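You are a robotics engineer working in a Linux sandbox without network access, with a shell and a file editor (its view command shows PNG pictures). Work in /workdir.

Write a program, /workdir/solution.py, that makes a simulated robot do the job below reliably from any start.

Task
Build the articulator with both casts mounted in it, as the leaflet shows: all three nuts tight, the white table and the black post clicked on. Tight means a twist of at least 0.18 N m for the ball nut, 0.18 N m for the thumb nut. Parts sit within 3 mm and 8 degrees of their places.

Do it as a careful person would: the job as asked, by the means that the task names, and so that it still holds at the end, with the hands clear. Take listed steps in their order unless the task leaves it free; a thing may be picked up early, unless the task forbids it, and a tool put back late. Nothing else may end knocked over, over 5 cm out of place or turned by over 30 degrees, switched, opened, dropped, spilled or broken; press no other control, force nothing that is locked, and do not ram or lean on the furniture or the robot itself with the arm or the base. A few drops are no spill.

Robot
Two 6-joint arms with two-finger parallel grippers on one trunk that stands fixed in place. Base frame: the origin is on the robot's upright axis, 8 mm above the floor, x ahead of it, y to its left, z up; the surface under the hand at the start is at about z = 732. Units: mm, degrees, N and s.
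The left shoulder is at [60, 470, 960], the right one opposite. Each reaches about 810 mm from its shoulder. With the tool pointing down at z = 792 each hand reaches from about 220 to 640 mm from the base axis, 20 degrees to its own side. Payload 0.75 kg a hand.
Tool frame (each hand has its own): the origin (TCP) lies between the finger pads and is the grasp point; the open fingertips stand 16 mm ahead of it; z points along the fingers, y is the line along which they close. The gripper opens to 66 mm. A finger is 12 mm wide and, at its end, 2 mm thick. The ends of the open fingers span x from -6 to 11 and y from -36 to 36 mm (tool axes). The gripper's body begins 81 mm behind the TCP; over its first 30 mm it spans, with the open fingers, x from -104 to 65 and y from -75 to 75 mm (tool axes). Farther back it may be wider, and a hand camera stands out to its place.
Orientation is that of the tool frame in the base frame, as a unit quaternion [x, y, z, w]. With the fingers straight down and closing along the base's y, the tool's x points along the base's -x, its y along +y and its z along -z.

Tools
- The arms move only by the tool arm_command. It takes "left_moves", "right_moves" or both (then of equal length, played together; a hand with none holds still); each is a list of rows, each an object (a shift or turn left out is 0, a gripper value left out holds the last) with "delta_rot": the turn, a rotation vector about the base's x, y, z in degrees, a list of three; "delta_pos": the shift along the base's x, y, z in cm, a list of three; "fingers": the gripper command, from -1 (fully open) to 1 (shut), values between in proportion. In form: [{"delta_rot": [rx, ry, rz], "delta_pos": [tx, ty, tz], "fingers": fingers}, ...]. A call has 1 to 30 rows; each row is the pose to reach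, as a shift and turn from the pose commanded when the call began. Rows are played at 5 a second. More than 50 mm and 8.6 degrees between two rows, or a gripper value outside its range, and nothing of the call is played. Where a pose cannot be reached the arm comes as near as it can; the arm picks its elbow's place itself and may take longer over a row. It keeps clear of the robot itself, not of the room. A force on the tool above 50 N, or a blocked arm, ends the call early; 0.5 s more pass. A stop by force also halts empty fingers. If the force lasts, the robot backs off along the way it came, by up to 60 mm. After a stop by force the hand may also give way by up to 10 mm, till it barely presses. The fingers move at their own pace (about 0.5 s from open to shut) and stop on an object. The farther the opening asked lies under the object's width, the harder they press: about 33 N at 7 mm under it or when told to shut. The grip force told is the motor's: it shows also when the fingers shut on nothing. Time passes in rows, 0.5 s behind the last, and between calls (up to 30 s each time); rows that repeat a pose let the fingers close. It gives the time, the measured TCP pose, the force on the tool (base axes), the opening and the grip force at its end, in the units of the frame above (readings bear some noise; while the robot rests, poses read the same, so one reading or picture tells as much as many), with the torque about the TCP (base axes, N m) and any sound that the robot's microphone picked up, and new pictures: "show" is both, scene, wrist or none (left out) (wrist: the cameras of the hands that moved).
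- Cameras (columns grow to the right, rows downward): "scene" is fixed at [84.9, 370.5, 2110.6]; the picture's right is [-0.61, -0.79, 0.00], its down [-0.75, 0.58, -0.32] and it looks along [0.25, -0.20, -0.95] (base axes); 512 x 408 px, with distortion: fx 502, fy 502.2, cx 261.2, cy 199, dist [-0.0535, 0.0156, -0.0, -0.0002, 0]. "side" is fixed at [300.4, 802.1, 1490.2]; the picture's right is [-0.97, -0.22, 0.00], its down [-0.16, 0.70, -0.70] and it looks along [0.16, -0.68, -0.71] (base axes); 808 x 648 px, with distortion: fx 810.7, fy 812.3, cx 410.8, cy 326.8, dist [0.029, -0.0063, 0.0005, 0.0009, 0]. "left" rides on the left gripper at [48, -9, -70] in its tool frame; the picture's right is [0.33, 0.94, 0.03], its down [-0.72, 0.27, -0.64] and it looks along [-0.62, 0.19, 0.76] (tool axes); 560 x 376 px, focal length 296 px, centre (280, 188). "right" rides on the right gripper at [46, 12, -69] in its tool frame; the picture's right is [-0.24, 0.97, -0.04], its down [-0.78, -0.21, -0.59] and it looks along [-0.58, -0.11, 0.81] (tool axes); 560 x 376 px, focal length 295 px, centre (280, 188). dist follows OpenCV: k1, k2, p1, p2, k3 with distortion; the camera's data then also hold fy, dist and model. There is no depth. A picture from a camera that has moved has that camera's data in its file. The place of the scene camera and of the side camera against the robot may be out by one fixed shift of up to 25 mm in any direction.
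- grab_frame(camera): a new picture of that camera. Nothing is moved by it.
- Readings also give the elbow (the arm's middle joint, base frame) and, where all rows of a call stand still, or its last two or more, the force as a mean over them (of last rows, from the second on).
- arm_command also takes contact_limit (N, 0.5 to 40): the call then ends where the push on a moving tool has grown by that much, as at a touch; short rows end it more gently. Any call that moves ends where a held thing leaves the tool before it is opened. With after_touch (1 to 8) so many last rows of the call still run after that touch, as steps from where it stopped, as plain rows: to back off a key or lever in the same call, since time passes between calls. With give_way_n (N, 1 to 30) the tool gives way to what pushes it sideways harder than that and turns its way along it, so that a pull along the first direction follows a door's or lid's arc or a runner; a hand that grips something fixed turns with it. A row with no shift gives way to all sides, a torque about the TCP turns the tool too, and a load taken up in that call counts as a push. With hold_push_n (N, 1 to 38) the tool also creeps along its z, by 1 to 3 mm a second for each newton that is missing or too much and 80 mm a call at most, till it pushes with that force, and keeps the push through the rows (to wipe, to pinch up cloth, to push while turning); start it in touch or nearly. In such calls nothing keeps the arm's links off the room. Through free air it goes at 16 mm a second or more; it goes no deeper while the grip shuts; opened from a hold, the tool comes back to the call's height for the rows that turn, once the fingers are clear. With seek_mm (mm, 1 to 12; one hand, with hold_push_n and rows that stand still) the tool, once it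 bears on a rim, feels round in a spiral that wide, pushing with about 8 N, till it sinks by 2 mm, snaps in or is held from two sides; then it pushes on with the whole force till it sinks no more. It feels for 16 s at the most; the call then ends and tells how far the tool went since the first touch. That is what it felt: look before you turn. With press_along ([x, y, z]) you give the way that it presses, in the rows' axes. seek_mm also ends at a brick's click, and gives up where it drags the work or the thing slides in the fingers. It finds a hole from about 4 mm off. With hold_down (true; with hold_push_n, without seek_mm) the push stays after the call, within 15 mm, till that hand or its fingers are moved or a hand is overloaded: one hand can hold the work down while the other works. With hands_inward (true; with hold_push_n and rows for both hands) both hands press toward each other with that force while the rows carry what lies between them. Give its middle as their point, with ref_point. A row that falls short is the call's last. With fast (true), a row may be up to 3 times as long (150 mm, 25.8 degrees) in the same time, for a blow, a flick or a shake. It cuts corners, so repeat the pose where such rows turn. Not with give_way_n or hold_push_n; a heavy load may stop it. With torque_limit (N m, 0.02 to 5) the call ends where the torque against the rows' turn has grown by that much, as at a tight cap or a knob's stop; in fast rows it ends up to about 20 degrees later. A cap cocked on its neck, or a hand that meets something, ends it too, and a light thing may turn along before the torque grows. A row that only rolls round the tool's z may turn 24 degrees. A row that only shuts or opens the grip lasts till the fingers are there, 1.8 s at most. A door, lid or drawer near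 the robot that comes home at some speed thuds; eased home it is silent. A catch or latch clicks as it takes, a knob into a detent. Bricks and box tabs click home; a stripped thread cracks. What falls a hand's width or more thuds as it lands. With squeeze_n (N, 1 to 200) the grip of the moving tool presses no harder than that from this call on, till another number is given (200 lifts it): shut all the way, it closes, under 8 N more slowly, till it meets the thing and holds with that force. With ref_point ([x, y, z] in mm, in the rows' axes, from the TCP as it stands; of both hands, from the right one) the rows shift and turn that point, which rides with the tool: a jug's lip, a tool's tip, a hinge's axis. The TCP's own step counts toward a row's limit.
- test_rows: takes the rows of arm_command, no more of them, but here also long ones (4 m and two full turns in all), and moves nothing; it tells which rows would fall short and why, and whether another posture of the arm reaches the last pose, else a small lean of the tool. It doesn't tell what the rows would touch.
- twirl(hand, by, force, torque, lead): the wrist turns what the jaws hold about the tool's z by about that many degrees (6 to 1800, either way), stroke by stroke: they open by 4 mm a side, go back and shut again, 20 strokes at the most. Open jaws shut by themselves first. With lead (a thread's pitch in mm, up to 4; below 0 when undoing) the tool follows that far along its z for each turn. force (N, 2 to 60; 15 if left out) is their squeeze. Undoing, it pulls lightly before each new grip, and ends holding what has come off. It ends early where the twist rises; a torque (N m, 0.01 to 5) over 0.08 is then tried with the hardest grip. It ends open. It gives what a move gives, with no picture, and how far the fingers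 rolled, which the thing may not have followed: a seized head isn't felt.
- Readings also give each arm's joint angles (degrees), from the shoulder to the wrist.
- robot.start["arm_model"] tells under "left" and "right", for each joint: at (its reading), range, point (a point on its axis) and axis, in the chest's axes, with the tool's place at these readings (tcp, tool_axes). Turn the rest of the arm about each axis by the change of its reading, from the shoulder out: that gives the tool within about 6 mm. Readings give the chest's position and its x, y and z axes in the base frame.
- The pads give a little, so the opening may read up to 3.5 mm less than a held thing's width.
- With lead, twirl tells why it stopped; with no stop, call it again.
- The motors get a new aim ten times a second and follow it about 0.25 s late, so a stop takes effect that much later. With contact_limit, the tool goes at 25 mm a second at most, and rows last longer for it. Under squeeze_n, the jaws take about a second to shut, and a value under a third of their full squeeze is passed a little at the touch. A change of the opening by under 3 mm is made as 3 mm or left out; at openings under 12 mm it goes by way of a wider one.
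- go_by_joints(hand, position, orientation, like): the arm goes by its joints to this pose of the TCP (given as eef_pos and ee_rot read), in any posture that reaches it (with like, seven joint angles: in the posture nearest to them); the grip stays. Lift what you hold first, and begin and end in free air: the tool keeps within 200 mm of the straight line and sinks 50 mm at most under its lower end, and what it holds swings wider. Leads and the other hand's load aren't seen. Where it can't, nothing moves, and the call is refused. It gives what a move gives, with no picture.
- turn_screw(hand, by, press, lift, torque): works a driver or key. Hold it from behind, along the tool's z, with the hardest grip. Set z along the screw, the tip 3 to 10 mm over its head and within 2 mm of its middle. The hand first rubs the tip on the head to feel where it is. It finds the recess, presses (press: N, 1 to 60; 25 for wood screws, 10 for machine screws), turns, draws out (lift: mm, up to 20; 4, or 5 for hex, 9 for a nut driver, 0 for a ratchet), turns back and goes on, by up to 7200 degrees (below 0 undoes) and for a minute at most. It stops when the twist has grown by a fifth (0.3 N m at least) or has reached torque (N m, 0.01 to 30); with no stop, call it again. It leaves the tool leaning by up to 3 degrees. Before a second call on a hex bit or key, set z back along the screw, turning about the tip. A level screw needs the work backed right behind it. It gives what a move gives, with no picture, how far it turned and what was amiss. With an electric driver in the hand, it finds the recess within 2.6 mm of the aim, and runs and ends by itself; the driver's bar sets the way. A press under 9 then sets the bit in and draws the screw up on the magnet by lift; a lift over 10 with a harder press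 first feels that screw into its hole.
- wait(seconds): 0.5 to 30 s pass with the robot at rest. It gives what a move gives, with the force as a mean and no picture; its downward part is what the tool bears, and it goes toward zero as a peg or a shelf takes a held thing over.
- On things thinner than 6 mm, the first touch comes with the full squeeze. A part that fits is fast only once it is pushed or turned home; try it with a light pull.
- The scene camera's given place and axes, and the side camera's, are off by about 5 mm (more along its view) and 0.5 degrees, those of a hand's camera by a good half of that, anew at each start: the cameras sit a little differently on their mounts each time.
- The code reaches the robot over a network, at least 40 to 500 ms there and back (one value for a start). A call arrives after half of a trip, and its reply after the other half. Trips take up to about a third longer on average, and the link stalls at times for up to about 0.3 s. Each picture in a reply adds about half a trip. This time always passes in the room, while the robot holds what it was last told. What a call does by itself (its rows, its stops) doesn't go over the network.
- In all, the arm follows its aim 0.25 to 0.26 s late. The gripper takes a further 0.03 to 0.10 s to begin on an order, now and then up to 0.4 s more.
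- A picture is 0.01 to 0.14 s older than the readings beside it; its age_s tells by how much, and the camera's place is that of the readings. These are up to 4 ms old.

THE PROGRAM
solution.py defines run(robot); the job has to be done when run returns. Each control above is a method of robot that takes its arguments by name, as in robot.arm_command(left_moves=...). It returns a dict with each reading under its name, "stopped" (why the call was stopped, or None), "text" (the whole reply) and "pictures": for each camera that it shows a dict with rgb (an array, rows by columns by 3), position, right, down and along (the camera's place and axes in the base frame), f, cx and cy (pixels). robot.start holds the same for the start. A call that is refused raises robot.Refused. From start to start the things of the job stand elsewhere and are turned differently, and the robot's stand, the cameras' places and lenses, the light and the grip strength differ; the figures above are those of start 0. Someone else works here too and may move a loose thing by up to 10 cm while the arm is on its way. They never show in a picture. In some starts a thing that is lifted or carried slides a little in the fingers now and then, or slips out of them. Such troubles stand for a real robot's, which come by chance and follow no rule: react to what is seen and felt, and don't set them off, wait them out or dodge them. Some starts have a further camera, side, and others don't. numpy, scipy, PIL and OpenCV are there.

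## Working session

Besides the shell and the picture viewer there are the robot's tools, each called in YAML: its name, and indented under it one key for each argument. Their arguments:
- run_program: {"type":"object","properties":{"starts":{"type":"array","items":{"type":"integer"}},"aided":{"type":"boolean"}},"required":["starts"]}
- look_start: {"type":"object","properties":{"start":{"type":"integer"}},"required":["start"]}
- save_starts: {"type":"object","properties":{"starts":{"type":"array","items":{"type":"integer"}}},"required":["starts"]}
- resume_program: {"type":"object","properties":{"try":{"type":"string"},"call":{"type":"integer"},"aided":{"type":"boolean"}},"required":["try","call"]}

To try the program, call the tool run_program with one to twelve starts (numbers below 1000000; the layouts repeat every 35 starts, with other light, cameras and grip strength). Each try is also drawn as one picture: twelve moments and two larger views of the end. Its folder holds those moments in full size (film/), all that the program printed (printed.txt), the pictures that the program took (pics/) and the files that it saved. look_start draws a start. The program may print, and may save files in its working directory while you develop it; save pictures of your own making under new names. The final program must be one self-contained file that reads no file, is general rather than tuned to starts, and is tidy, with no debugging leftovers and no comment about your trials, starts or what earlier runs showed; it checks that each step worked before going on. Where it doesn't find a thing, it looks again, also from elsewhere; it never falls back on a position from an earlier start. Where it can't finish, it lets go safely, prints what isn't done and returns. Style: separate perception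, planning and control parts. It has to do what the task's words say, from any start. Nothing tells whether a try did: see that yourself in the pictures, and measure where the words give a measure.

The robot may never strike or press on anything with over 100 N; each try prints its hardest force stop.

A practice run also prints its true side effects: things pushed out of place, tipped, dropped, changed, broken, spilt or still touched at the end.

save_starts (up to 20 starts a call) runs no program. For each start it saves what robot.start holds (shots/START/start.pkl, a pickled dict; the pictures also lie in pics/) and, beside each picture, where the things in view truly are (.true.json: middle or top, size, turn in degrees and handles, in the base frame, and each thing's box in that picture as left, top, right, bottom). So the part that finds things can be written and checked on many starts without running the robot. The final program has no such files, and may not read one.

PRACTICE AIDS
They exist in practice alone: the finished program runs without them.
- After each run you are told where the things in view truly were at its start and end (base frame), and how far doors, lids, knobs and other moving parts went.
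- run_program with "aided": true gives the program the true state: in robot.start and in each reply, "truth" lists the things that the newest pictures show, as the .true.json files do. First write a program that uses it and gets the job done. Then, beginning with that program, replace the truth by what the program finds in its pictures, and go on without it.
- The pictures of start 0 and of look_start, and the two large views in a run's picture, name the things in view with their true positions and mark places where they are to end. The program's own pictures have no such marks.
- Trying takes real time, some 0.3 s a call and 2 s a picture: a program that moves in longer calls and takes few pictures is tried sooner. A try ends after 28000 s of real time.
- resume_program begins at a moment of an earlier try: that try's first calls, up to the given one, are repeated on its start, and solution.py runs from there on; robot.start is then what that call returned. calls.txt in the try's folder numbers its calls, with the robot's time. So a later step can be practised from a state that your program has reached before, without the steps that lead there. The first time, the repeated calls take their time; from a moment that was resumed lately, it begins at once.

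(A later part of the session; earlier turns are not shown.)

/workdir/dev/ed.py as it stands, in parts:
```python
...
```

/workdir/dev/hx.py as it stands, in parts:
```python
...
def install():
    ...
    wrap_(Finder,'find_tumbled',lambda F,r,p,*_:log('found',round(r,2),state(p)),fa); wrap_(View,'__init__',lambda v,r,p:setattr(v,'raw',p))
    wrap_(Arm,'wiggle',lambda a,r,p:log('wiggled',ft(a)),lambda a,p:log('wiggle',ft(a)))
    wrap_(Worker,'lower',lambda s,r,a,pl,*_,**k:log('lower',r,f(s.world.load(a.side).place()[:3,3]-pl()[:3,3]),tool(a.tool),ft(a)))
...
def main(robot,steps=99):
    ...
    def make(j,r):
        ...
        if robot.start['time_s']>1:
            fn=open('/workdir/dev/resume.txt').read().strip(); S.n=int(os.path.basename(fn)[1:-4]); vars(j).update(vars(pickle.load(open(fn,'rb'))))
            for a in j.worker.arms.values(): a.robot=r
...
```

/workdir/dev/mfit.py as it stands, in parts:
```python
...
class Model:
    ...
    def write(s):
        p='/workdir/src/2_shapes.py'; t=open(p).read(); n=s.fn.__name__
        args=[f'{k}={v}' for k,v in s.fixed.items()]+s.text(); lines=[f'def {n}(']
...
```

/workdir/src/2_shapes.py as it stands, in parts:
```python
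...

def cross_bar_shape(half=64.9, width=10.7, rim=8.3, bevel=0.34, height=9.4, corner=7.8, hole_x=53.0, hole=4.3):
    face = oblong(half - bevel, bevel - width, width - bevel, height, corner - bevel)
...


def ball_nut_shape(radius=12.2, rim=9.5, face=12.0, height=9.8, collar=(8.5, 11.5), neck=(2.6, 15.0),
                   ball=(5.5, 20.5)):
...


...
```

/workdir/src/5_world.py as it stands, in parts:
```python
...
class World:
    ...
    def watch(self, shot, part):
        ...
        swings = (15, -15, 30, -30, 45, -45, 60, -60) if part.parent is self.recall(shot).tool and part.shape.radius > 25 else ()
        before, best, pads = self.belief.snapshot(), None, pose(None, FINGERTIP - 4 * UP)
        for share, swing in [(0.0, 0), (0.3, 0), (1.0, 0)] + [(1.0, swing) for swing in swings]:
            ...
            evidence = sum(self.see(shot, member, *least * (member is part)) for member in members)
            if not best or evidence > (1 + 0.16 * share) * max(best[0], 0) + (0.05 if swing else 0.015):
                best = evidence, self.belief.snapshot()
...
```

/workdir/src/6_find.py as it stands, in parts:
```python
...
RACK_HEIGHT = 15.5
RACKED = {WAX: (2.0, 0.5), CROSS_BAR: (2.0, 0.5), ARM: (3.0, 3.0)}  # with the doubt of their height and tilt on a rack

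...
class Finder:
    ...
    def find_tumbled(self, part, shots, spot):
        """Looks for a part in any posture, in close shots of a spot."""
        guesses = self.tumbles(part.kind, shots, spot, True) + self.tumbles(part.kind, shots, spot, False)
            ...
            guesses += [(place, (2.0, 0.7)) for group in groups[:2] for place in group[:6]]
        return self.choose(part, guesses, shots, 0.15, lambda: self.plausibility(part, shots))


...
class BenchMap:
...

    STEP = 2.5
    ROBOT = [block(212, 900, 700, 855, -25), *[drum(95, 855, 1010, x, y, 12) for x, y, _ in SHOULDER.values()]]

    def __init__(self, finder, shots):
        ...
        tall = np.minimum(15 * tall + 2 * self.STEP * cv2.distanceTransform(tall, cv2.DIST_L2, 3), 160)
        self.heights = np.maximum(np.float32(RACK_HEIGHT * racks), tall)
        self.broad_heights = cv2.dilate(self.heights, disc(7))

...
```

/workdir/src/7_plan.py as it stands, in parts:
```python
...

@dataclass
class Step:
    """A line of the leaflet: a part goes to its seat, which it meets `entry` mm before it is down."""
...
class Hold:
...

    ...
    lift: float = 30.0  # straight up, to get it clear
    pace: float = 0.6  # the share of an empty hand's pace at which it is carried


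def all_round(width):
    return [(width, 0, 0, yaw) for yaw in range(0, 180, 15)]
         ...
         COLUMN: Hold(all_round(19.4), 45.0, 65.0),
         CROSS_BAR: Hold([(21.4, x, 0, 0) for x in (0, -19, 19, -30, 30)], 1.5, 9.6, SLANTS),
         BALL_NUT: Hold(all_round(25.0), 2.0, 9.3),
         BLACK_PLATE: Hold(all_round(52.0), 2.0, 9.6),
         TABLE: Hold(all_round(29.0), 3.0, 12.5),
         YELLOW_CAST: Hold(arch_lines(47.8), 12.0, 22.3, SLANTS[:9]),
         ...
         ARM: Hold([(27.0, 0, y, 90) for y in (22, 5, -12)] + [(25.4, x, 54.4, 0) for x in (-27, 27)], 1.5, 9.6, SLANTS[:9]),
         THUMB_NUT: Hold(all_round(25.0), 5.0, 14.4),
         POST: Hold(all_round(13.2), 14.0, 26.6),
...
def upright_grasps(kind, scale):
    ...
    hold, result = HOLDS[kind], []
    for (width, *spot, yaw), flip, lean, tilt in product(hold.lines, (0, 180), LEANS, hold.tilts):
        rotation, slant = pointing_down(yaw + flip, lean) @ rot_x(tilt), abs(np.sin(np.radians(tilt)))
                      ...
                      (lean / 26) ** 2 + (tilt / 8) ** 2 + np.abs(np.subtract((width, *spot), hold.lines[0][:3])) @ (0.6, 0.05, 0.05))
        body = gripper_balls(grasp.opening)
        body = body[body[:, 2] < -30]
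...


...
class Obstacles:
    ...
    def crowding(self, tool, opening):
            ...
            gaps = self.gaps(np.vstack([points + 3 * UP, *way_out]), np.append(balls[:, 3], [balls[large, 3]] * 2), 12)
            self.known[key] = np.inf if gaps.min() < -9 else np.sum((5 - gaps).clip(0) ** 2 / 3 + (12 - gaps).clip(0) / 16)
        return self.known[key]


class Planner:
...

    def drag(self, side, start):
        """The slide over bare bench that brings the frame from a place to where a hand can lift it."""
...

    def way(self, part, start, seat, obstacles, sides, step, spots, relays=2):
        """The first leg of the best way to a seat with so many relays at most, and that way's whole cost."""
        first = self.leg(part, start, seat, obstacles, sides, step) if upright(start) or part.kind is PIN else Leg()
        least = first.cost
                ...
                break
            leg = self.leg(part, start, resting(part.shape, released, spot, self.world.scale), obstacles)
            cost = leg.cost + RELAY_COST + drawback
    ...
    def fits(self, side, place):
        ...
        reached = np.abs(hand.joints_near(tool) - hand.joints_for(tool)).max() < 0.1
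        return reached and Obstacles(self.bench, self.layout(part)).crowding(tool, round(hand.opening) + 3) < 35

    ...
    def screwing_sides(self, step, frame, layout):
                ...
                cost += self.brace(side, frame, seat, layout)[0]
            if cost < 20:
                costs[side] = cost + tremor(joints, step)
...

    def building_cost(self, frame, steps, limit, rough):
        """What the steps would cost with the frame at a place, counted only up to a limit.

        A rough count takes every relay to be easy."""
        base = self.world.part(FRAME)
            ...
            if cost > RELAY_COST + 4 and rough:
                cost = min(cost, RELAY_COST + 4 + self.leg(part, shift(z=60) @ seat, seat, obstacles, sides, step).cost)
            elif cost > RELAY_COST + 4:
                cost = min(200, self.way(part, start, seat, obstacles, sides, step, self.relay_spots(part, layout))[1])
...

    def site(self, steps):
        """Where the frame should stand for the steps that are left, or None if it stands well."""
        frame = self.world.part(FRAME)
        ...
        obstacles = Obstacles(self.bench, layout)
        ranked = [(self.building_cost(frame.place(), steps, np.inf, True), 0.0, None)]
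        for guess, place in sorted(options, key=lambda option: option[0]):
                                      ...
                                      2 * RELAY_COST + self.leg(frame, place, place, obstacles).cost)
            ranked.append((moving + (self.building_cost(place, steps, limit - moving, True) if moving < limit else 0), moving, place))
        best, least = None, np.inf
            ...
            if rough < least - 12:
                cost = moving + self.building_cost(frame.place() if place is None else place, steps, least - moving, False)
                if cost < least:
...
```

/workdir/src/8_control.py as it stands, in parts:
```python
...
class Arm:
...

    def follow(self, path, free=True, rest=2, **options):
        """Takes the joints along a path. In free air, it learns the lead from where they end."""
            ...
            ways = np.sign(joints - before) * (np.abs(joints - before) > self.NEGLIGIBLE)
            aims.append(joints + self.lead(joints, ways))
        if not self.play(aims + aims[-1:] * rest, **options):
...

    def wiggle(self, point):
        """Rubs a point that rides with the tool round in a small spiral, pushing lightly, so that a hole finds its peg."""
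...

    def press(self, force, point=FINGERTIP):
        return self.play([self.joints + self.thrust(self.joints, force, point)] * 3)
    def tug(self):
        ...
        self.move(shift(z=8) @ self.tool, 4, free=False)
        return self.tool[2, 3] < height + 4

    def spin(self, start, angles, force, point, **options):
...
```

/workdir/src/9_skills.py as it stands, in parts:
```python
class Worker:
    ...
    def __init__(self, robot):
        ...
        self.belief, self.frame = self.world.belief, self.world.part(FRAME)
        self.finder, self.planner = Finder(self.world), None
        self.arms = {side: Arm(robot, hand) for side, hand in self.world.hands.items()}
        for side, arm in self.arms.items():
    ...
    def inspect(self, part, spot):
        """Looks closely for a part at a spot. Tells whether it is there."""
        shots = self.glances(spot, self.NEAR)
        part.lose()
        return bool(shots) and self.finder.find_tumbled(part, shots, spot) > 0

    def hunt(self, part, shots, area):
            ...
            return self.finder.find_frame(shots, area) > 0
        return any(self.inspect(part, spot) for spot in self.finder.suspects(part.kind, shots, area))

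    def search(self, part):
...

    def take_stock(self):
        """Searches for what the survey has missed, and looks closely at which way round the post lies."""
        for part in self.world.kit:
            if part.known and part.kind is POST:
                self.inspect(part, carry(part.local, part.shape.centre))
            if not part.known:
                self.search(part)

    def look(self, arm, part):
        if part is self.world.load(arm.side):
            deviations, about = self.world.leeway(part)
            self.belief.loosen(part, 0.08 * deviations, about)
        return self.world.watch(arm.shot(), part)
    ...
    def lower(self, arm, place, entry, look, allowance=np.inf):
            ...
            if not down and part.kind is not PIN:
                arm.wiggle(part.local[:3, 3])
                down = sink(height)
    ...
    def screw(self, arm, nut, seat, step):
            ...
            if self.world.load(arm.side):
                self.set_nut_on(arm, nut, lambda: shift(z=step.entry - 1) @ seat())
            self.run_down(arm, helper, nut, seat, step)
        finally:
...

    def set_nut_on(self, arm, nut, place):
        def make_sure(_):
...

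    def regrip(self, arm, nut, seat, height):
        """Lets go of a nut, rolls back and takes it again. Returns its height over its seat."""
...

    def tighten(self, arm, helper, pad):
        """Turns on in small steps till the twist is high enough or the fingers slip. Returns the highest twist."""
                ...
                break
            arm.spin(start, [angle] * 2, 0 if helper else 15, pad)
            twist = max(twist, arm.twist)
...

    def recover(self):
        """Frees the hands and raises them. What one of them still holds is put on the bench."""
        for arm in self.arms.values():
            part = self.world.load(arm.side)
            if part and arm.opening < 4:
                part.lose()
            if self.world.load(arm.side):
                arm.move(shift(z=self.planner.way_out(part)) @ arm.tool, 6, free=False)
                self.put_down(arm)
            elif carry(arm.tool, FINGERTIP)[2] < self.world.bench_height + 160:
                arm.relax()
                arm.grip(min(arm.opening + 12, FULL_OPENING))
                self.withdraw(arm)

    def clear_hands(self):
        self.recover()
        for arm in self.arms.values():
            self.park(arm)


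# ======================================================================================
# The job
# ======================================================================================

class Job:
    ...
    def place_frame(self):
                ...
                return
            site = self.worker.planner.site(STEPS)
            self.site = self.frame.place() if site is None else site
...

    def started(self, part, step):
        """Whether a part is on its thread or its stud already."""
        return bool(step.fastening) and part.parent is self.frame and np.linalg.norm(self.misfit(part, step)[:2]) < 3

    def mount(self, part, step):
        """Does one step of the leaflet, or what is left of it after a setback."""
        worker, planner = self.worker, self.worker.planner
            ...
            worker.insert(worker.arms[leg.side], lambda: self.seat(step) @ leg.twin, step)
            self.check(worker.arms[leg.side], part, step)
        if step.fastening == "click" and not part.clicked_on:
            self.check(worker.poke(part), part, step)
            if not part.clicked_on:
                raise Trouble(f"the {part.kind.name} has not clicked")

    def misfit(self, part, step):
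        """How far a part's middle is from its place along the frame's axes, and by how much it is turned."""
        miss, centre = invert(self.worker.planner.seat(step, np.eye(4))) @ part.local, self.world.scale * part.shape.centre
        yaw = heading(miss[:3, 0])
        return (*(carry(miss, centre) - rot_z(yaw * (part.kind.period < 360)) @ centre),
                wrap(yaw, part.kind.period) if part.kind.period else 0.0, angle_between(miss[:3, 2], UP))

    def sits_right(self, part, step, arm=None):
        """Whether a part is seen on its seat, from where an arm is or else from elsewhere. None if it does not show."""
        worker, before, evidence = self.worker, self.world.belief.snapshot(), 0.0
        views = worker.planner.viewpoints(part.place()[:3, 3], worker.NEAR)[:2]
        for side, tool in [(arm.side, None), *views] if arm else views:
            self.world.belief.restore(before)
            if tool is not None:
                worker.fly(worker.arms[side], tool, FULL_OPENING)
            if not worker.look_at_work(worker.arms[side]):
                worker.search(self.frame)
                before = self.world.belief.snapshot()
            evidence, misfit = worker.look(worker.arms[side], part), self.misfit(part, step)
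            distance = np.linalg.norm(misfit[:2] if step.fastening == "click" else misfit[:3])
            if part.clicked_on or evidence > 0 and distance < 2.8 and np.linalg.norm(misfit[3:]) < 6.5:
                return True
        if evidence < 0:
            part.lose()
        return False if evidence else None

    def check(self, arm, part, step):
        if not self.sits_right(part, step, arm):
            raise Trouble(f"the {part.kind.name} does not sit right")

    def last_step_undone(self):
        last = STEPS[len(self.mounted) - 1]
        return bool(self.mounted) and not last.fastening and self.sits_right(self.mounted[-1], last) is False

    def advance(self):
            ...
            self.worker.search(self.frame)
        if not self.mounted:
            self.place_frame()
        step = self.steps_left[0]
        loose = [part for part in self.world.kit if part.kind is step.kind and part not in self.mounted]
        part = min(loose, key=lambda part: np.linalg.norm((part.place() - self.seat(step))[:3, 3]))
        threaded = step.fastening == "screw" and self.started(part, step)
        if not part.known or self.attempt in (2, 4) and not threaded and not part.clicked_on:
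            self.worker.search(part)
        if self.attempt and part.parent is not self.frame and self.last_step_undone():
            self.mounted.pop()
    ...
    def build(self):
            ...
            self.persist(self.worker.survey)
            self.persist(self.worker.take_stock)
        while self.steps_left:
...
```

```bash
cd /workdir && cat > /tmp/e1.py <<'EOF'
import sys; sys.path.insert(0,'/workdir/dev')
from ed import *
between('2_shapes.py','def cross_bar_shape','def ball_nut_shape','''def cross_bar_shape(half=65.1, width=10.65, rim=8.5, bevel=0.9, height=9.5, corner=7.9, hole_x=53.3, sink=5.2, bore=4.2):
    face = oblong(half - bevel, bevel - width, width - bevel, height, corner - bevel)
    pieces = [Solid(oblong(half, -width, width, FOOT, corner), oblong(half, -width, width, rim, corner), face, outline=0.4)]
    for x in (-hole_x, hole_x):
        pieces += [Mark(ring(sink, height, x), 2.5), Mark(ring(bore, height, x), 2.0, depth=1.2)]
    return [*pieces, Mark(face, 0.08)]


''')
sub('6_find.py',('CROSS_BAR: (2.0, 0.5)','CROSS_BAR: (1.0, 0.5)'),
 ('''        return self.choose(part, guesses, shots, 0.15,''','''        guesses.append((invert(self.world.bench.place()) @ part.place(), (2.0, 3.0)))
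        return self.choose(part, guesses, shots, 0.15,'''),
 ('"""Looks for a part in any posture, in close shots of a spot."""','"""Looks for a part in any posture in close shots of a spot, and where it was last."""'))
sub('5_world.py',('''        before, best, pads = self''','''        caution = 0.45 if isinstance(part.parent, Part) else 0.16
        before, best, pads = self'''),('(1 + 0.16 * share)','(1 + caution * share)'))
# control
sub('8_control.py',('def follow(self, path, free=True, rest=2, **options):','def follow(self, path, free=True, rest=2, push=0.0, **options):'),
 ('aims.append(joints + self.lead(joints, ways))','aims.append(joints + self.lead(joints, ways) + push * self.give(joints, FINGERTIP))'),
 ('return self.tool[2, 3] < height + 4\n','''return self.tool[2, 3] < height + 5.5

    def descend(self, depth):
        """Lowers the tool by a depth at most, till it or its load rests on something."""
        start = self.tool
        for goal in (shift(z=-drop) @ start for drop in np.arange(8, depth, 8)):
            self.move(goal, 4, free=False)
            if self.miss(goal, FINGERTIP)[2] > 5:
                break
'''))
between('8_control.py','    def wiggle','    def press','''    def wiggle(self, goal, point):
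        """Rubs a point that rides with the tool round in a small spiral over its goal, so that a hole finds its peg."""
        tool = shift(z=self.miss(goal, point)[2]) @ goal
        about = pose(None, carry(tool, point))
        rubs = [pose(rot_z(1.5 * np.sin(phase / 35)), rot_z(phase) @ (0.6 + phase / 450, 0, 0)) for phase in range(0, 1080, 40)]
        self.follow([self.joints_for(about @ rub @ invert(about) @ tool) for rub in rubs], free=False, rest=0, push=3.5)

''')
# skills
sub('9_skills.py',('arm.wiggle(part.local[:3, 3])','arm.wiggle(goal(height), part.local[:3, 3])'),
 ('''        """Looks closely for a part at a spot. Tells whether it is there."""''','''        """Looks closely for a part at a spot. Returns the evidence that it is there."""'''),
 ('return bool(shots) and self.finder.find_tumbled(part, shots, spot) > 0','return self.finder.find_tumbled(part, shots, spot) if shots else 0.0'),
 ('''        return any(self.inspect(part, spot) for spot in self.finder.suspects(part.kind, shots, area))
''','''        best = 0.0, None
        for spot in self.finder.suspects(part.kind, shots, area):
            best = max(best, (self.inspect(part, spot), part.local), key=lambda find: find[0])
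            if best[0] > 0.45:
                return True
        if best[0]:
            self.belief.restart(part, self.world.bench, best[1], spread(1.0, 1.5))
        return best[0] > 0
'''),
 ('''                self.set_nut_on(arm, nut, lambda: shift(z=step.entry - 1) @ seat())
''','''                self.start_nut(arm, helper, nut, lambda: shift(z=step.entry - 1) @ seat())
'''))
between('9_skills.py','    def set_nut_on','    def regrip','''    def start_nut(self, arm, helper, nut, landing):
        """Sets the nut in a hand on its thread and gives it a turn. If that has not caught, it turns back and tries anew."""
        def make_sure(_):
            self.follow_work(arm)
            if angle_between(nut.local[:3, 2], -UP) > 4:
                raise Trouble(f"the {nut.kind.name} sits askew in the fingers")

        make_sure(arm)
        turn = pose(rot_z(heading((invert(landing()) @ nut.place())[:3, 0])))
        for attempt, aside in enumerate(self.PECKS):
            aside, allowance = shift(*0.6 * arm.tool[:2, :2] @ aside), 0.9 + 0.5 * attempt
            if self.lower(arm, lambda: aside @ landing() @ turn, 1, make_sure, allowance):
                arm.spin(arm.joints, np.arange(8, STROKE - arm.joints[5], 8), 4, nut.local[:3, 3], torque_limit=0.15)
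                height = nut.place()[2, 3] - landing()[2, 3]
                if height < 0 or (arm.tug() if helper else height < allowance):
                    return
                arm.spin(arm.joints, -np.arange(8, STROKE + 7 + arm.joints[5], 8), -2, nut.local[:3, 3])
                arm.move(shift(z=6) @ arm.tool, 3, free=False)
        raise Trouble(f"the {nut.kind.name} does not catch its thread")

    def run_down(self, arm, helper, nut, seat, step):
        """Turns a nut that is on its thread stroke by stroke till it is tight, and lets go of it."""
        height, twists = nut.place()[2, 3] - seat()[2, 3], []
        try:
            for _ in range(int(step.entry) + 7):
                height = self.regrip(arm, nut, seat, height)
                roll, push = arm.joints[5], 0 if helper else 4 if height > 2 else 8
                free = arm.spin(arm.joints, np.arange(8, STROKE - roll, 8), push, NUT_PAD, torque_limit=0.05)
                if not free or arm.twist > 0.18:
                    twists.append(self.tighten(arm, helper))
                height = max(0.0, height - THREAD_PITCH * (arm.joints[5] - roll) / 360)
                if twists and twists[-1] > self.TIGHT or sum(twist > self.TIGHT - 0.09 for twist in twists) > 2:
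                    return
            raise Trouble(f"the {nut.kind.name} does not get tight")
        finally:
            if self.world.load(arm.side):
                self.leave_on(arm, shift(z=height) @ seat())

''')
sub('9_skills.py',('def tighten(self, arm, helper, pad):','def tighten(self, arm, helper):'),('0 if helper else 15, pad)','0 if helper else 15, NUT_PAD)'),
 ('        self.finder, self.planner = Finder(self.world), None\n','        self.finder, self.planner, self.snagged = Finder(self.world), None, None\n'))
between('9_skills.py','    def recover','    def clear_hands','''    def recover(self):
        """Frees the hands and raises them. What one of them holds is put away, or failing that, let down where it is."""
        for arm in self.arms.values():
            part = self.world.load(arm.side)
            if part and arm.opening > 4 and part is not self.snagged:
                self.snagged = part
                arm.move(shift(z=self.planner.way_out(part)) @ arm.tool, 6, free=False)
                self.put_down(arm)
                continue
            if part:
                part.lose()
                if arm.opening > 4:
                    arm.descend(self.altitude(arm) + 8)
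            if self.altitude(arm) < 160:
                arm.relax()
                arm.grip(min(arm.opening + 12, FULL_OPENING))
                self.withdraw(arm)
        self.snagged = None

    def altitude(self, arm):
        return carry(arm.tool, FINGERTIP)[2] - self.world.bench_height

''')
between('9_skills.py','    def started','    def mount','''    def started(self, part, step):
        """Whether a part is on its seat already, or on the thread or the stud that leads there."""
        x, y, z, yaw, tilt = self.misfit(part, step)
        return np.hypot(x, y) < 3 and abs(z) < step.entry + 2 and tilt < 20 if step.fastening else self.in_place(part, step)

''')
between('9_skills.py','    def misfit','    def check','''    def misfit(self, part, step):
        """How far a part's middle is from its place along the frame's axes, and by how much it is turned and tilted."""
        miss = invert(self.worker.planner.seat(step, self.frame.place())) @ part.place()
        centre, yaw = self.world.scale * part.shape.centre, heading(miss[:3, 0])
        return (*(carry(miss, centre) - rot_z(yaw * (part.kind.period < 360)) @ centre),
                wrap(yaw, part.kind.period) if part.kind.period else 0.0, angle_between(miss[:3, 2], UP))

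    def in_place(self, part, step):
        x, y, z, yaw, tilt = self.misfit(part, step)
        return np.linalg.norm((x, y, 0 if step.fastening == "click" else z)) < 2.8 and np.hypot(yaw, tilt) < 6.5

    def sits_right(self, part, step, arm=None):
        """Whether a part is seen on its seat, from where an arm is or else from elsewhere. None if it does not show."""
        worker, before, evidence = self.worker, self.world.belief.snapshot(), 0.0
        views = worker.planner.viewpoints(part.place()[:3, 3], worker.NEAR)[:2]
        for side, tool in [(arm.side, None), *views] if arm else views:
            self.world.belief.restore(before)
            if tool is not None:
                worker.fly(worker.arms[side], tool, FULL_OPENING)
            if not worker.look_at_work(worker.arms[side]):
                worker.search(self.frame)
                before = self.world.belief.snapshot()
            evidence = worker.look(worker.arms[side], part)
            if part.clicked_on or evidence > 0 and self.in_place(part, step):
                return True
        if evidence < -0.02:
            part.lose()
        return None if -0.02 <= evidence <= 0 else False

''')
sub('9_skills.py',('''        return bool(self.mounted) and not last.fastening and self.sits_right(self.mounted[-1], last) is False
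''','''        loose = bool(self.mounted) and not last.fastening and last.entry < 25
        return loose and self.sits_right(self.mounted[-1], last) is False
'''),
('''        threaded = step.fastening == "screw" and self.started(part, step)
        if not part.known or self.attempt in (2, 4) and not threaded and not part.clicked_on:
            self.worker.search(part)
''','''        if not part.known or self.attempt in (2, 4) and part.parent is not self.frame:
            self.worker.search(part)
            if self.started(part, step):
                self.world.belief.hand_over(part, self.frame)
'''))
sub('/workdir/dev/hx.py',("wrap_(Arm,'wiggle',lambda a,r,p:log('wiggled',ft(a)),lambda a,p:log('wiggle',ft(a)))","wrap_(Arm,'wiggle',lambda a,r,*_:log('wiggled',ft(a)),lambda a,*_:log('wiggle',ft(a)))"))
EOF
python /tmp/e1.py && ./build.sh && ls runs/040_start126 | head -50 | tr '\n' ' '; cat dev/vw.py
```

```text
aims.txt calls.txt f0025.pkl f0112.pkl f0115.pkl f0126.pkl f0129.pkl f0152.pkl f0157.pkl f0179.pkl f0183.pkl film film.png log.txt o0027_frame.jpg o0028_frame.jpg o0035_frame.jpg o0037_frame.jpg o0038_frame.jpg o0048_frame.jpg o0051_column.jpg o0052_column.jpg o0058_column.jpg o0060_column.jpg o0060_frame.jpg o0061_column.jpg o0061_frame.jpg o0069_column.jpg o0073_column.jpg o0073_frame.jpg o0075_column.jpg o0076_column.jpg o0080_column.jpg o0082_column.jpg o0082_frame.jpg o0083_column.jpg o0083_frame.jpg o0091_column.jpg o0095_column.jpg o0095_frame.jpg o0096_cross.jpg o0097_cross.jpg o0117_column.jpg o0117_frame.jpg o0131_column.jpg o0131_frame.jpg o0133_cross.jpg o0134_cross.jpg o0146_column.jpg o0146_frame.jpg from tf import *
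from mfit import overlay
ims=[];lab=[]
for a in sys.argv[1:]:
    if 'start' in a: r=sorted(glob.glob(f'/workdir/runs/*{a}'))[-1]; continue
    n,i=(a+':*').split(':')[:2]
    W,raw,idx,T=pickle.load(open(sorted(glob.glob(f'{r}/w{int(n):04d}_{i}.pkl'))[-1],'rb')); sh=Shot(raw[0],View(raw[1]),*raw[2:]); p=W.kit[idx]; e=W.watch(sh,p); h=W.recall(sh)
    c=Contour(sh.view,p.shape,W.belief.relation(h.camera,p)[0],W.scale,W.screens(h,p)); N=int(common.os.environ.get('N',360))
    if not len(c.pixels): continue
    g,cl=c.measure(1.2); ag=cl/(1+(g/.8)**2)**2; lo,hi=c.pixels.min(0),c.pixels.max(0); k=N/((hi-lo).max()+16); o=N/2-k*(lo+hi)/2
    im=cv2.warpAffine((255*(raw[1]['rgb']/255.)**.7).astype(np.uint8),np.array([[k,0,o[0]],[0,k,o[1]]]),(N,N),flags=cv2.INTER_CUBIC)
    for u,q in zip((c.pixels*k+o).round().astype(int),ag): im[u[1]:u[1]+2,u[0]:u[0]+2]=(0,255,0) if q>.45 else (255,0,255)
    ims.append(im); lab.append(f'{n} {e:.2f}')
save(grid(ims,min(4,len(ims)),1,lab),'a.png')
```

```bash
cd /workdir && rm -f view/a.png; python - <<'EOF'
from PIL import Image
import glob
fs=['runs/040_start126/o0097_cross.jpg']+[sorted(glob.glob(f'runs/040_start{n}/o*_cross.jpg'))[k] for n,k in ((131,0),(132,0),(139,2))]
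W=Image.new('RGB',(1400,940))
for i,f in enumerate(fs): W.paste(Image.open(f).resize((700,470)),(700*(i%2),470*(i//2)))
W.save('view/a.png')
EOF
```

```text
(no output)
```

View /workdir/view/a.png

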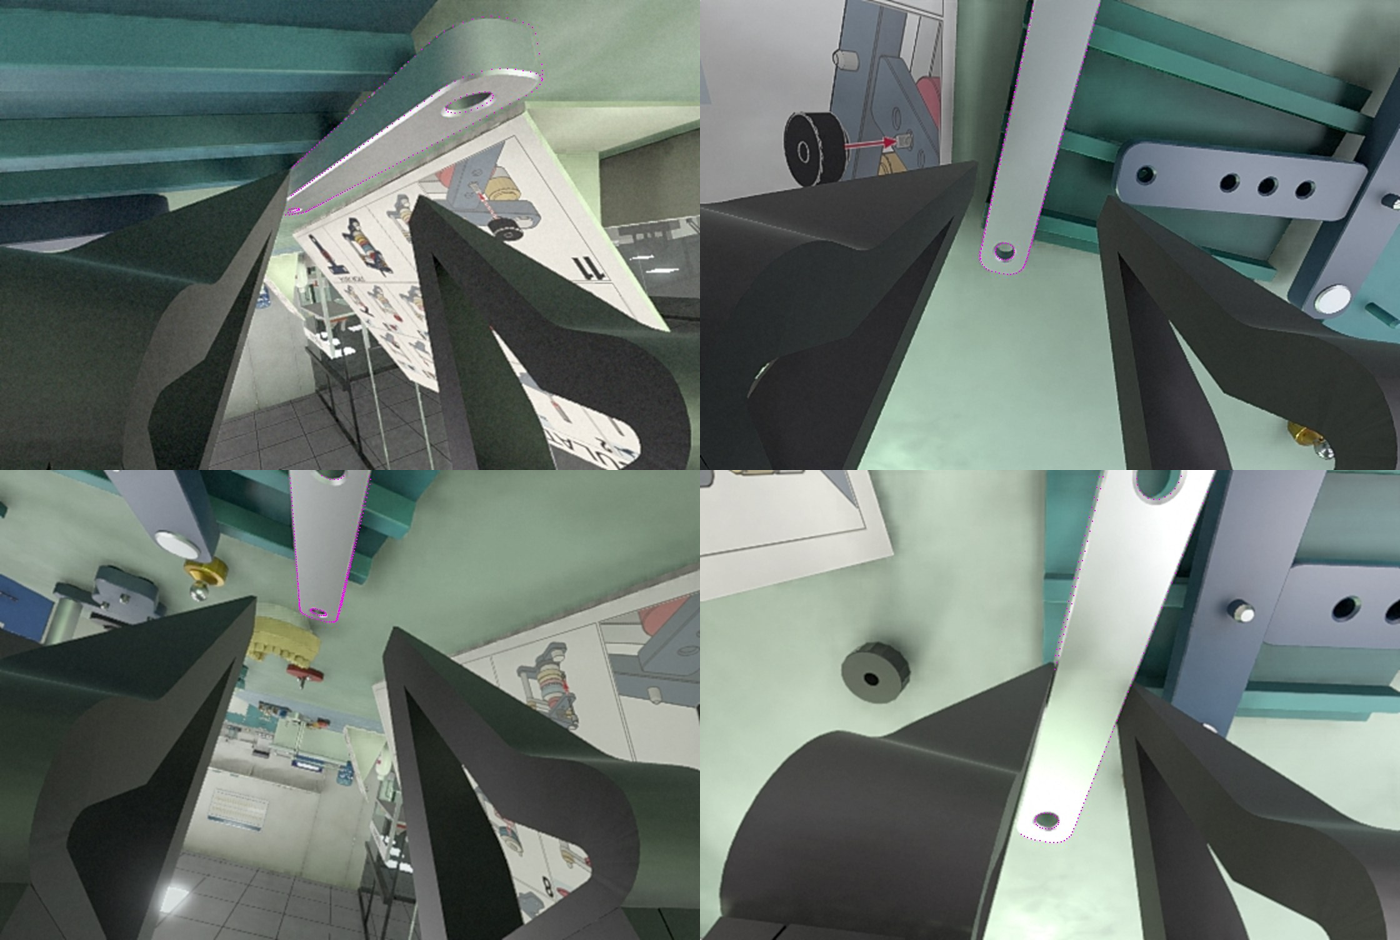

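```bash
cd /workdir && cat > /tmp/e2.py <<'EOF'
import sys; sys.path.insert(0,'/workdir/dev')
from ed import *
sub('7_plan.py',('''    pace: float = 0.6  # the share of an empty hand's pace at which it is carried
''','''    pace: float = 0.6  # the share of an empty hand's pace at which it is carried
    offset: float = 0.0  # it is best taken this far toward the camera's side, so that both its ends show
    shallows: tuple = (1,)  # with a 0 here, a tilted finger may reach past its underside where there is room
'''),
('1.5, 9.6, SLANTS),','1.2, 9.6, SLANTS,\n                         offset=19.0, shallows=(0, 1)),'),
('np.sum((5 - gaps).clip(0) ** 2 / 3 + (12 - gaps).clip(0) / 16)','cost'),
('''            self.known[key] = np.inf if''','''            cost = np.sum((12 - gaps).clip(0) / 16 + (5 - gaps).clip(0) ** 2 / 3 + 5 * (-gaps).clip(0))
            self.known[key] = np.inf if'''),
('round(hand.opening) + 3) < 35','round(hand.opening) + 3) < 60'),('if cost < 20:','if cost < 28:'),
('''                cost = min(cost, RELAY_COST + 4 + self.leg(part, shift(z=60) @ seat, seat, obstacles, sides, step).cost)
''','''                putting = self.leg(part, shift(z=60) @ seat, seat, obstacles, sides, step).cost
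                cost = min(cost, RELAY_COST + putting + min(100, self.taking_cost(part, start, obstacles)))
'''),
('A rough count takes every relay to be easy.','A rough count takes the stops of a relay to be easy.'),
('''    def drag(self, side''','''    def taking_cost(self, part, start, obstacles):
        """What it costs to take a part up at a place, wherever it is to go."""
        grasps, least = self.grasps(part.kind, start), np.inf
        picks = start @ np.array([grasp.tool for grasp in grasps]).reshape(-1, 4, 4)
        strains = np.min([strain(hand.joints_for(picks)) for hand in self.world.hands.values()], axis=0)
        costs = strains + [grasp.cost for grasp in grasps]
        for index in np.argsort(costs):
            if costs[index] >= least - 1.5:
                break
            least = min(least, costs[index] + obstacles.crowding(picks[index], grasps[index].opening))
        return least

    def drag(self, side'''))
between('7_plan.py','    for (width, *spot, yaw), flip, lean, tilt in product','        body = gripper_balls(grasp.opening)','''    for (width, *spot, yaw), flip, lean, tilt, shallow in product(hold.lines, (0, 180), LEANS, hold.tilts, hold.shallows):
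        rotation, slant = pointing_down(yaw + flip, lean) @ rot_x(tilt), abs(np.sin(np.radians(tilt)))
        rise = shallow * np.clip(hold.top - 3 - hold.tips - slant * width / 2, 0, 20 * slant)
        tips = hold.tips + 5 * abs(rotation[2, 0]) + rise
        depth = max(0.0, min(6.0, (hold.top - tips) / 2))
        tip = scale * np.array([*spot, tips]) - depth * rotation[:, 2] * (1, 1, 0) / rotation[2, 2]
        ideal = np.add(hold.lines[0][:3], (0, *-hold.offset * rot_z(yaw + flip)[:2, 0]))
        cost = (lean / 26) ** 2 + (tilt / 8) ** 2 + rise / 2 + np.abs((width, *spot) - ideal) @ (0.6, 0.05, 0.05)
        grasp = Grasp(pose(rotation, tip - rotation @ FINGERTIP), scale * width, cost)
''')
sub('6_find.py',('''        self.heights = np.maximum(np.float32(RACK_HEIGHT * racks), tall)
''','''        grooves = self.draw(carry(part.place(), groove) for part in perched if part.kind is CROSS_BAR for groove in self.GROOVES)
        self.heights = np.maximum(np.float32(racks * (RACK_HEIGHT - 9.0 * grooves)), tall)
'''),('''    STEP = 2.5
''','''    STEP = 2.5
    GROOVES = [oblong(12, -45, 45, 0) + (x, 0, 0) for x in (-19, 19)]  # between the rails that bear the cross bar
'''))
sub('9_skills.py',('''            self.check(worker.arms[leg.side], part, step)
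''','''            self.check(worker.arms[leg.side], part, step)
        elif not step.fastening and self.sits_right(part, step) is False:
            raise Trouble(f"the {part.kind.name} does not sit right")
'''))
EOF
python /tmp/e2.py && ./build.sh && cd dev && export OPENBLAS_NUM_THREADS=1 && (timeout 500 python tp.py 21 32 > /tmp/a.txt 2>&1 &  timeout 500 python tp.py 31 11 > /tmp/b.txt 2>&1; wait; cut -c1-330 /tmp/a.txt /tmp/b.txt)
```

```text
21 73s 11s [ 330. -110.] -150 fra:r-8d85 col:l38 col:r0 bar:l41t19(45)>r0 nut:l-8>r0 nut:l8>r0 bla:r0 tab:l-8 yel:r0t10(7) bit:r0 blu:r8 red:r-8 arm:l30 nut:l0>r0 pos:r-30>r45>r0 pin:l15
32 72s 8s [300.  10.] 0 fra:l0d30 col:l0 col:r-15 bar:l0 nut:l49(34)>l0 nut:l15>l0 bla:r0 tab:l0 yel:r0t-10(7) bit:r0 blu:r-8 red:r0 arm:l0 nut:r49(95)>r0 pos:l0>l49>l0 pin:l-8
31 26s 7s [299. 124.] 86 col:l-8 col:l0 bar:l0 nut:l0>r0 nut:l0 bla:r45(9) tab:l0 yel:r-22t5>l0t10(7) bit:l8(7) blu:r22 red:l0 arm:l0 nut:r45>l0 pos:l45>l0 pin:l0
11 32s 6s [310.  10.] 30 fra:l8d70 col:l0 col:l0 bar:l0 nut:l0 nut:l0 bla:r-30 tab:l-8 yel:r0t-10(8) bit:r0 blu:r8 red:r0 arm:l0 nut:l0 pos:r50t-9(60)>l0 pin:l15
```

```bash
cd /workdir/dev && cat tp.py; ls ../shots/32/pics ../shots/11/pics
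```

```text
from tf import *
def desc(leg,p):
    T=p.place()@leg.grasp.tool; tl=np.degrees(np.arcsin(T[2,1])); ln=np.degrees(np.arctan2(-T[2,0],-T[2,2]))
    return f"{leg.side[0]}{ln:.0f}"+(f"t{tl:.0f}" if abs(tl)>1 else '')+(f"({leg.cost:.0f})" if leg.cost>6 else '')
for i in map(int,sys.argv[1:]):
    W,B=fake(i); P=Planner(W,B); F=W.part(FRAME); t=time.time(); site=P.site(STEPS); t1=time.time()-t; o=[]; im=mapim(W,B)
    def bring(p,seat,sides=SHOULDER,step=None):
        s=[]
        for k in range(4):
            leg,c=P.next_leg(p,seat,sides,step)
            if not leg.side: s.append('FAIL'); break
            s.append(desc(leg,p)+(f'd{np.linalg.norm(P.drag(leg.side,p.place())[:3,3]):.0f}' if p is F else '')); p.local=invert(W.bench.place())@leg.place@leg.twin
            if leg.place is seat: break
        p.local=invert(W.bench.place())@seat; o.append(p.kind.name.split()[-1][:3].replace('cas',p.kind.name[:3]).replace('pla',p.kind.name[:3])+':'+'>'.join(s).replace('-0','0'))
    if site is not None: bring(F,site)
    for st in STEPS:
        p=next(p for p in W.parts if p.kind is st.kind and p.parent is W.bench)
        bring(p,P.seat(st,F.place()),P.screwing_sides(st,F.place(),P.layout()) if st.fastening=='screw' else SHOULDER,st); W.belief.hand_over(p,F)
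    print(i,f'{t1:.0f}s {time.time()-t-t1:.0f}s',F.place()[:2,3].round(),round(heading(F.place()[:3,0])),*o,flush=True); np.save(f'/tmp/im{i}',im)
../shots/11/pics:
000_left.json
000_left.png
000_left.true.json
000_right.json
000_right.png
000_right.true.json
000_scene.json
000_scene.png
000_scene.true.json
000_side.json
000_side.png
000_side.true.json

../shots/32/pics:
000_left.json
000_left.png
000_left.true.json
000_right.json
000_right.png
000_right.true.json
000_scene.json
000_scene.png
000_scene.true.json
000_side.json
000_side.png
000_side.true.json
```

```bash
cd /workdir/dev && cat > tc.py <<'EOF'
from tf import *
for i in map(int,sys.argv[1:]):
    W,B=fake(i); P=Planner(W,B); F=W.part(FRAME); o=[]; gone=[F]
    for st in STEPS:
        p=next(p for p in W.parts if p.kind is st.kind and p not in gone); gone.append(p)
        L={q:q.place() for q in W.parts if q not in gone}
        c=P.taking_cost(p,p.place(),Obstacles(B,L))
        if c>7:
            who=[q.kind.name for q in L if P.taking_cost(p,p.place(),Obstacles(B,{k:v for k,v in L.items() if k is not q}))<c-3]
            o.append(f'{p.kind.name}{p.place()[:2,3].round()} {c:.0f} {who}')
    print(i,*o,flush=True)
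EOF
export OPENBLAS_NUM_THREADS=1; (timeout 550 python tc.py $(seq 0 17) > /tmp/a.txt 2>&1 &  timeout 550 python tc.py $(seq 18 34) > /tmp/b.txt 2>&1; wait; cut -c1-330 /tmp/a.txt /tmp/b.txt)
```

```text
0
1 cross bar[624. 126.] 13 []
2
3 cross bar[537. 147.] 7 ['upper arm']
4
5
6
7
8
9
10
11
12
13
14
15 blue cast[ 724. -207.] 16 []
16
17 white table[258.  61.] 9 ['pin stand', 'incisal pin']
18
19 cross bar[619.  66.] 9 []
20
21 cross bar[663. 150.] 38 []
22
23
24
25
26
27
28
29
30
31
32 ball nut[244. 148.] 33 ['pin stand', 'incisal pin']
33
34
```

```bash
cd /workdir/dev && cat > /tmp/t.py <<'EOF'
import sys; sys.path.insert(0,'/workdir/dev')
from tf import *
import sol
W,B=fake(32); P=Planner(W,B); F=W.part(FRAME)
p=min((p for p in W.parts if p.kind is BALL_NUT),key=lambda p:np.linalg.norm(p.place()[:2,3]-(244,148)))
S=W.part(STAND); print('in stand',carry(invert(S.place()),p.place()[:3,3]),'pin',W.part(PIN).place()[:3,3],heading(S.place()[:3,0]))
L={q:q.place() for q in W.parts if q not in (p,F) and q.kind is not COLUMN}
O=Obstacles(B,L); R=[]
for yaw,lean,tilt,op in product(range(0,360,10),LEANS,(0,-7,7,-14,14),(40,34)):
    r=pointing_down(yaw,lean)@rot_x(tilt); tips=2+5*abs(r[2,0])+abs(tilt)/7; depth=max(0,(9.3-tips)/2)
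    T=pose(r,p.place()[:3,3]+tips*UP-depth*r[:,2]*(1,1,0)/r[2,2]-r@FINGERTIP)
    s=[strain(h.joints_for(T)) for h in W.hands.values()]
    c=O.crowding(T,op)
    R.append((c+min(min(s),50),c,s,yaw,lean,tilt,op))
R.sort()
for r in R[:14]: print(np.round(r[:2],1),np.round(r[2],1),r[3:])
print()
for r in sorted(R,key=lambda r:r[1])[:5]: print(np.round(r[:2],1),np.round(r[2],1),r[3:])
EOF
OPENBLAS_NUM_THREADS=1 python /tmp/t.py
```

```text
in stand [-58.8 -64.7   0. ] pin [321.  133.  745.5] -6.000000000000001
[2.8 2.8] [ 0. inf] (10, -15, 14, 34)
[4.1 4.1] [ 0. inf] (10, -15, 14, 40)
[4.2 4.2] [0.  1.1] (330, -15, -14, 34)
[4.8 4.7] [ 0. inf] (40, -30, 14, 40)
[4.9 4.8] [ 0. inf] (40, -30, 14, 34)
[5.3 4.9] [0.5 inf] (20, -15, 14, 34)
[5.4 4. ] [1.4 inf] (220, 38, -14, 40)
[5.8 5.8] [0.  1.1] (330, -15, -14, 40)
[5.8 4.4] [1.4 inf] (220, 38, -14, 34)
[6.2 4.7] [1.4 inf] (210, 45, -14, 40)
[6.3 4. ] [2.3 inf] (220, 45, -14, 40)
[6.4 4.7] [1.7 inf] (210, 49, -14, 34)
[6.7 5.3] [1.4 inf] (210, 45, -14, 34)
[6.9 4.6] [2.3 inf] (220, 45, -14, 34)

[2.8 2.8] [ 0. inf] (10, -15, 14, 34)
[5.4 4. ] [1.4 inf] (220, 38, -14, 40)
[6.3 4. ] [2.3 inf] (220, 45, -14, 40)
[4.1 4.1] [ 0. inf] (10, -15, 14, 40)
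[54.1  4.1] [inf inf] (230, 45, -14, 40)
```

```bash
cd /workdir && cat > /tmp/e3.py <<'EOF'
import sys; sys.path.insert(0,'/workdir/dev')
from ed import *
sub('7_plan.py',('BALL_NUT: Hold(all_round(25.0), 2.0, 9.3),','BALL_NUT: Hold(all_round(25.0), 2.0, 9.3, (0, -13, 13)),'),
('TABLE: Hold(all_round(29.0), 3.0, 12.5),','TABLE: Hold(all_round(29.0), 3.0, 12.5, (0, -13, 13)),'),
('THUMB_NUT: Hold(all_round(25.0), 5.0, 14.4),','THUMB_NUT: Hold(all_round(25.0), 5.0, 14.4, (0, -13, 13)),'),
('''    def way(self, part, start, seat, obstacles, sides, step, spots, relays=2):
        """The first leg of the best way to a seat with so many relays at most, and that way's whole cost."""
''','''    def way(self, part, start, seat, obstacles, sides, step, spots, relays=2, early=None):
        """The first leg of the best way to a seat with so many relays at most, and that way's whole cost.

        The leg to the first stop may be gone ahead of time, among the `early` obstacles."""
'''),('released, spot, self.world.scale), obstacles)','released, spot, self.world.scale), early or obstacles)'))
between('7_plan.py','    def building_cost','    def site','''    def rehearse(self, frame):
        """Goes through the steps with the frame at a place: each one's part and seat, and where the others are by then."""
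        layout, loose = {**self.layout(), self.world.part(FRAME): frame}, self.world.parts
        for step in STEPS:
            seat = self.seat(step, frame)
            part = nearest([part for part in loose if part.kind is step.kind], seat)
            loose.remove(part)
            del layout[part]
            sides = self.screwing_sides(step, frame, layout) if step.fastening == "screw" else dict.fromkeys(SHOULDER, 0)
            yield step, part, seat, layout, sides
            layout[part] = seat

    def building_cost(self, frame, limit, rough):
        """What the steps would cost with the frame at a place, counted only up to a limit.

        A rough count takes the stops of a relay to be easy."""
        total = 0.0
        for step, part, seat, layout, sides in self.rehearse(frame):
            start, obstacles = part.place(), Obstacles(self.bench, layout)
            cost = self.leg(part, start, seat, obstacles, sides, step).cost if upright(start) else np.inf
            if cost > RELAY_COST + 4 and rough:
                putting = self.leg(part, shift(z=60) @ seat, seat, obstacles, sides, step).cost
                cost = min(cost, RELAY_COST + putting + min(100, self.taking_cost(part, start, obstacles)))
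            elif cost > RELAY_COST + 4:
                cost = min(200, self.way(part, start, seat, obstacles, sides, step, self.relay_spots(part, layout))[1])
            total += cost + min(sides.values(), default=np.inf)
            if total >= limit:
                return np.inf
        return total

    def clearings(self):
        """The parts that the growing articulator would stand in the way of, each with a leg that takes it elsewhere now."""
        for step, part, seat, layout, sides in self.rehearse(self.world.part(FRAME).place()):
            start, now, later = part.place(), Obstacles(self.bench, self.layout(part)), Obstacles(self.bench, layout)
            if self.taking_cost(part, start, later) > self.taking_cost(part, start, now) + RELAY_COST:
                leg = self.way(part, start, seat, later, sides, step, self.relay_spots(part, self.layout(part)), early=now)[0]
                if leg.side and leg.place is not seat:
                    yield part, leg
                    layout[part] = part.place()

''')
sub('7_plan.py',('''                    yield part, leg
                    layout[part] = part.place()
''','''                    yield part, leg
'''),('''    def site(self, steps):
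        """Where the frame should stand for the steps that are left, or None if it stands well."""''','''    def site(self):
        """Where the frame should stand for the hands to build on it, or None if it stands well."""'''),
('frame.place(), steps, np.inf','frame.place(), np.inf'),('(place, steps, limit - moving','(place, limit - moving'),('else place, steps, least','else place, least'),
('''@dataclass
class Leg:''','''def nearest(parts, place):
    return min(parts, key=lambda part: np.linalg.norm((part.place() - place)[:3, 3]))


@dataclass
class Leg:'''))
sub('9_skills.py',('planner.site(STEPS)','planner.site()'),
('''        loose = [part for part in self.world.kit if part.kind is step.kind and part not in self.mounted]
        part = min(loose, key=lambda part: np.linalg.norm((part.place() - self.seat(step))[:3, 3]))
''','''        part = nearest([part for part in self.world.kit if part.kind is step.kind and part not in self.mounted], self.seat(step))
'''),
('''        if not self.mounted:
            self.place_frame()
''',''),
('''    def started(self''','''    def prepare(self):
        """Brings the frame to where the hands can build on it, and clears away the parts that it would hem in."""
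        self.worker.find_lost_parts()
        self.place_frame()
        for part, leg in self.worker.planner.clearings():
            self.worker.pick(self.worker.arms[leg.side], part, leg.grasp)
            self.worker.put_down(self.worker.arms[leg.side], leg.place @ leg.twin)

    def started(self'''),
('''            self.persist(self.worker.take_stock)
''','''            self.persist(self.worker.take_stock)
            self.persist(self.prepare)
'''))
between('9_skills.py','    def take_stock','    def look(','''    def take_stock(self):
        """Looks closely at which way round the post lies."""
        post = self.world.part(POST)
        if post.known:
            self.inspect(post, carry(post.local, post.shape.centre))

    def find_lost_parts(self):
        for part in self.world.kit:
            if not part.known:
                self.search(part)

''')
sub('/workdir/dev/tp.py',('P.site(STEPS)','P.site()'),('''    for st in STEPS:
''','''    for p,leg in P.clearings(): o.append('CLEAR '+p.kind.name+':'+desc(leg,p)); p.local=invert(W.bench.place())@leg.place@leg.twin
    for st in STEPS:
'''),('p=next(p for p in W.parts if p.kind is st.kind and p.parent is W.bench)','p=nearest([p for p in W.parts if p.kind is st.kind and p.parent is W.bench],P.seat(st,F.place()))'))
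EOF
python /tmp/e3.py && ./build.sh && cd dev && export OPENBLAS_NUM_THREADS=1 && (timeout 550 python tp.py 32 17 > /tmp/a.txt 2>&1 &  timeout 550 python tp.py 31 11 3 > /tmp/b.txt 2>&1; wait; cut -c1-330 /tmp/a.txt /tmp/b.txt)
```

```text
32 60s 20s [350. -20.] 15 fra:l0d30 col:r0 col:l0 bar:l0 nut:l-31t-11(18)>l0 nut:l-30>l0 bla:r0 tab:l15 yel:r0t-10(7) bit:r0 blu:r-8 red:r0 arm:l8 nut:r-31t11(8)>r0 pos:l0>l45>l0 pin:l22
17 49s 7s [290. -50.] 90 fra:r0d0 col:l22 col:l0 bar:l0 nut:l30>r0 nut:l0 bla:r-8 tab:l-15t-13(11) yel:r0t10(7) bit:r0 blu:r22 red:r0 arm:l-8 nut:l-22>r0 pos:l45>l0 pin:l15
31 39s 9s [299. 124.] 86 col:l0 col:l-8 bar:l0 nut:l0>r0 nut:l0 bla:r45(9) tab:l0 yel:r-22t5>l0t10(7) bit:l8(7) blu:r22 red:l0 arm:l0 nut:r45>l0 pos:l45>l0 pin:l0
11 32s 3s [310.  10.] 30 fra:l8d70 CLEAR black post:r45 col:l0 col:l0 bar:l0 nut:l0 nut:l0 bla:r-30 tab:l-8 yel:r0t-10(8) bit:r0 blu:r8 red:r0 arm:l0 nut:l0 pos:l0 pin:l15
3 106s 12s [ 430. -120.] 180 fra:r-15d95 col:r0 col:r15 bar:l8(8)>r0 nut:l15>r0 nut:l-8>r0 bla:r-8 tab:l22 yel:r0t10(8) bit:r0 blu:r0 red:r0 arm:l8>r8 nut:l-22>r0 pos:l15>l45>r0 pin:r-15
```

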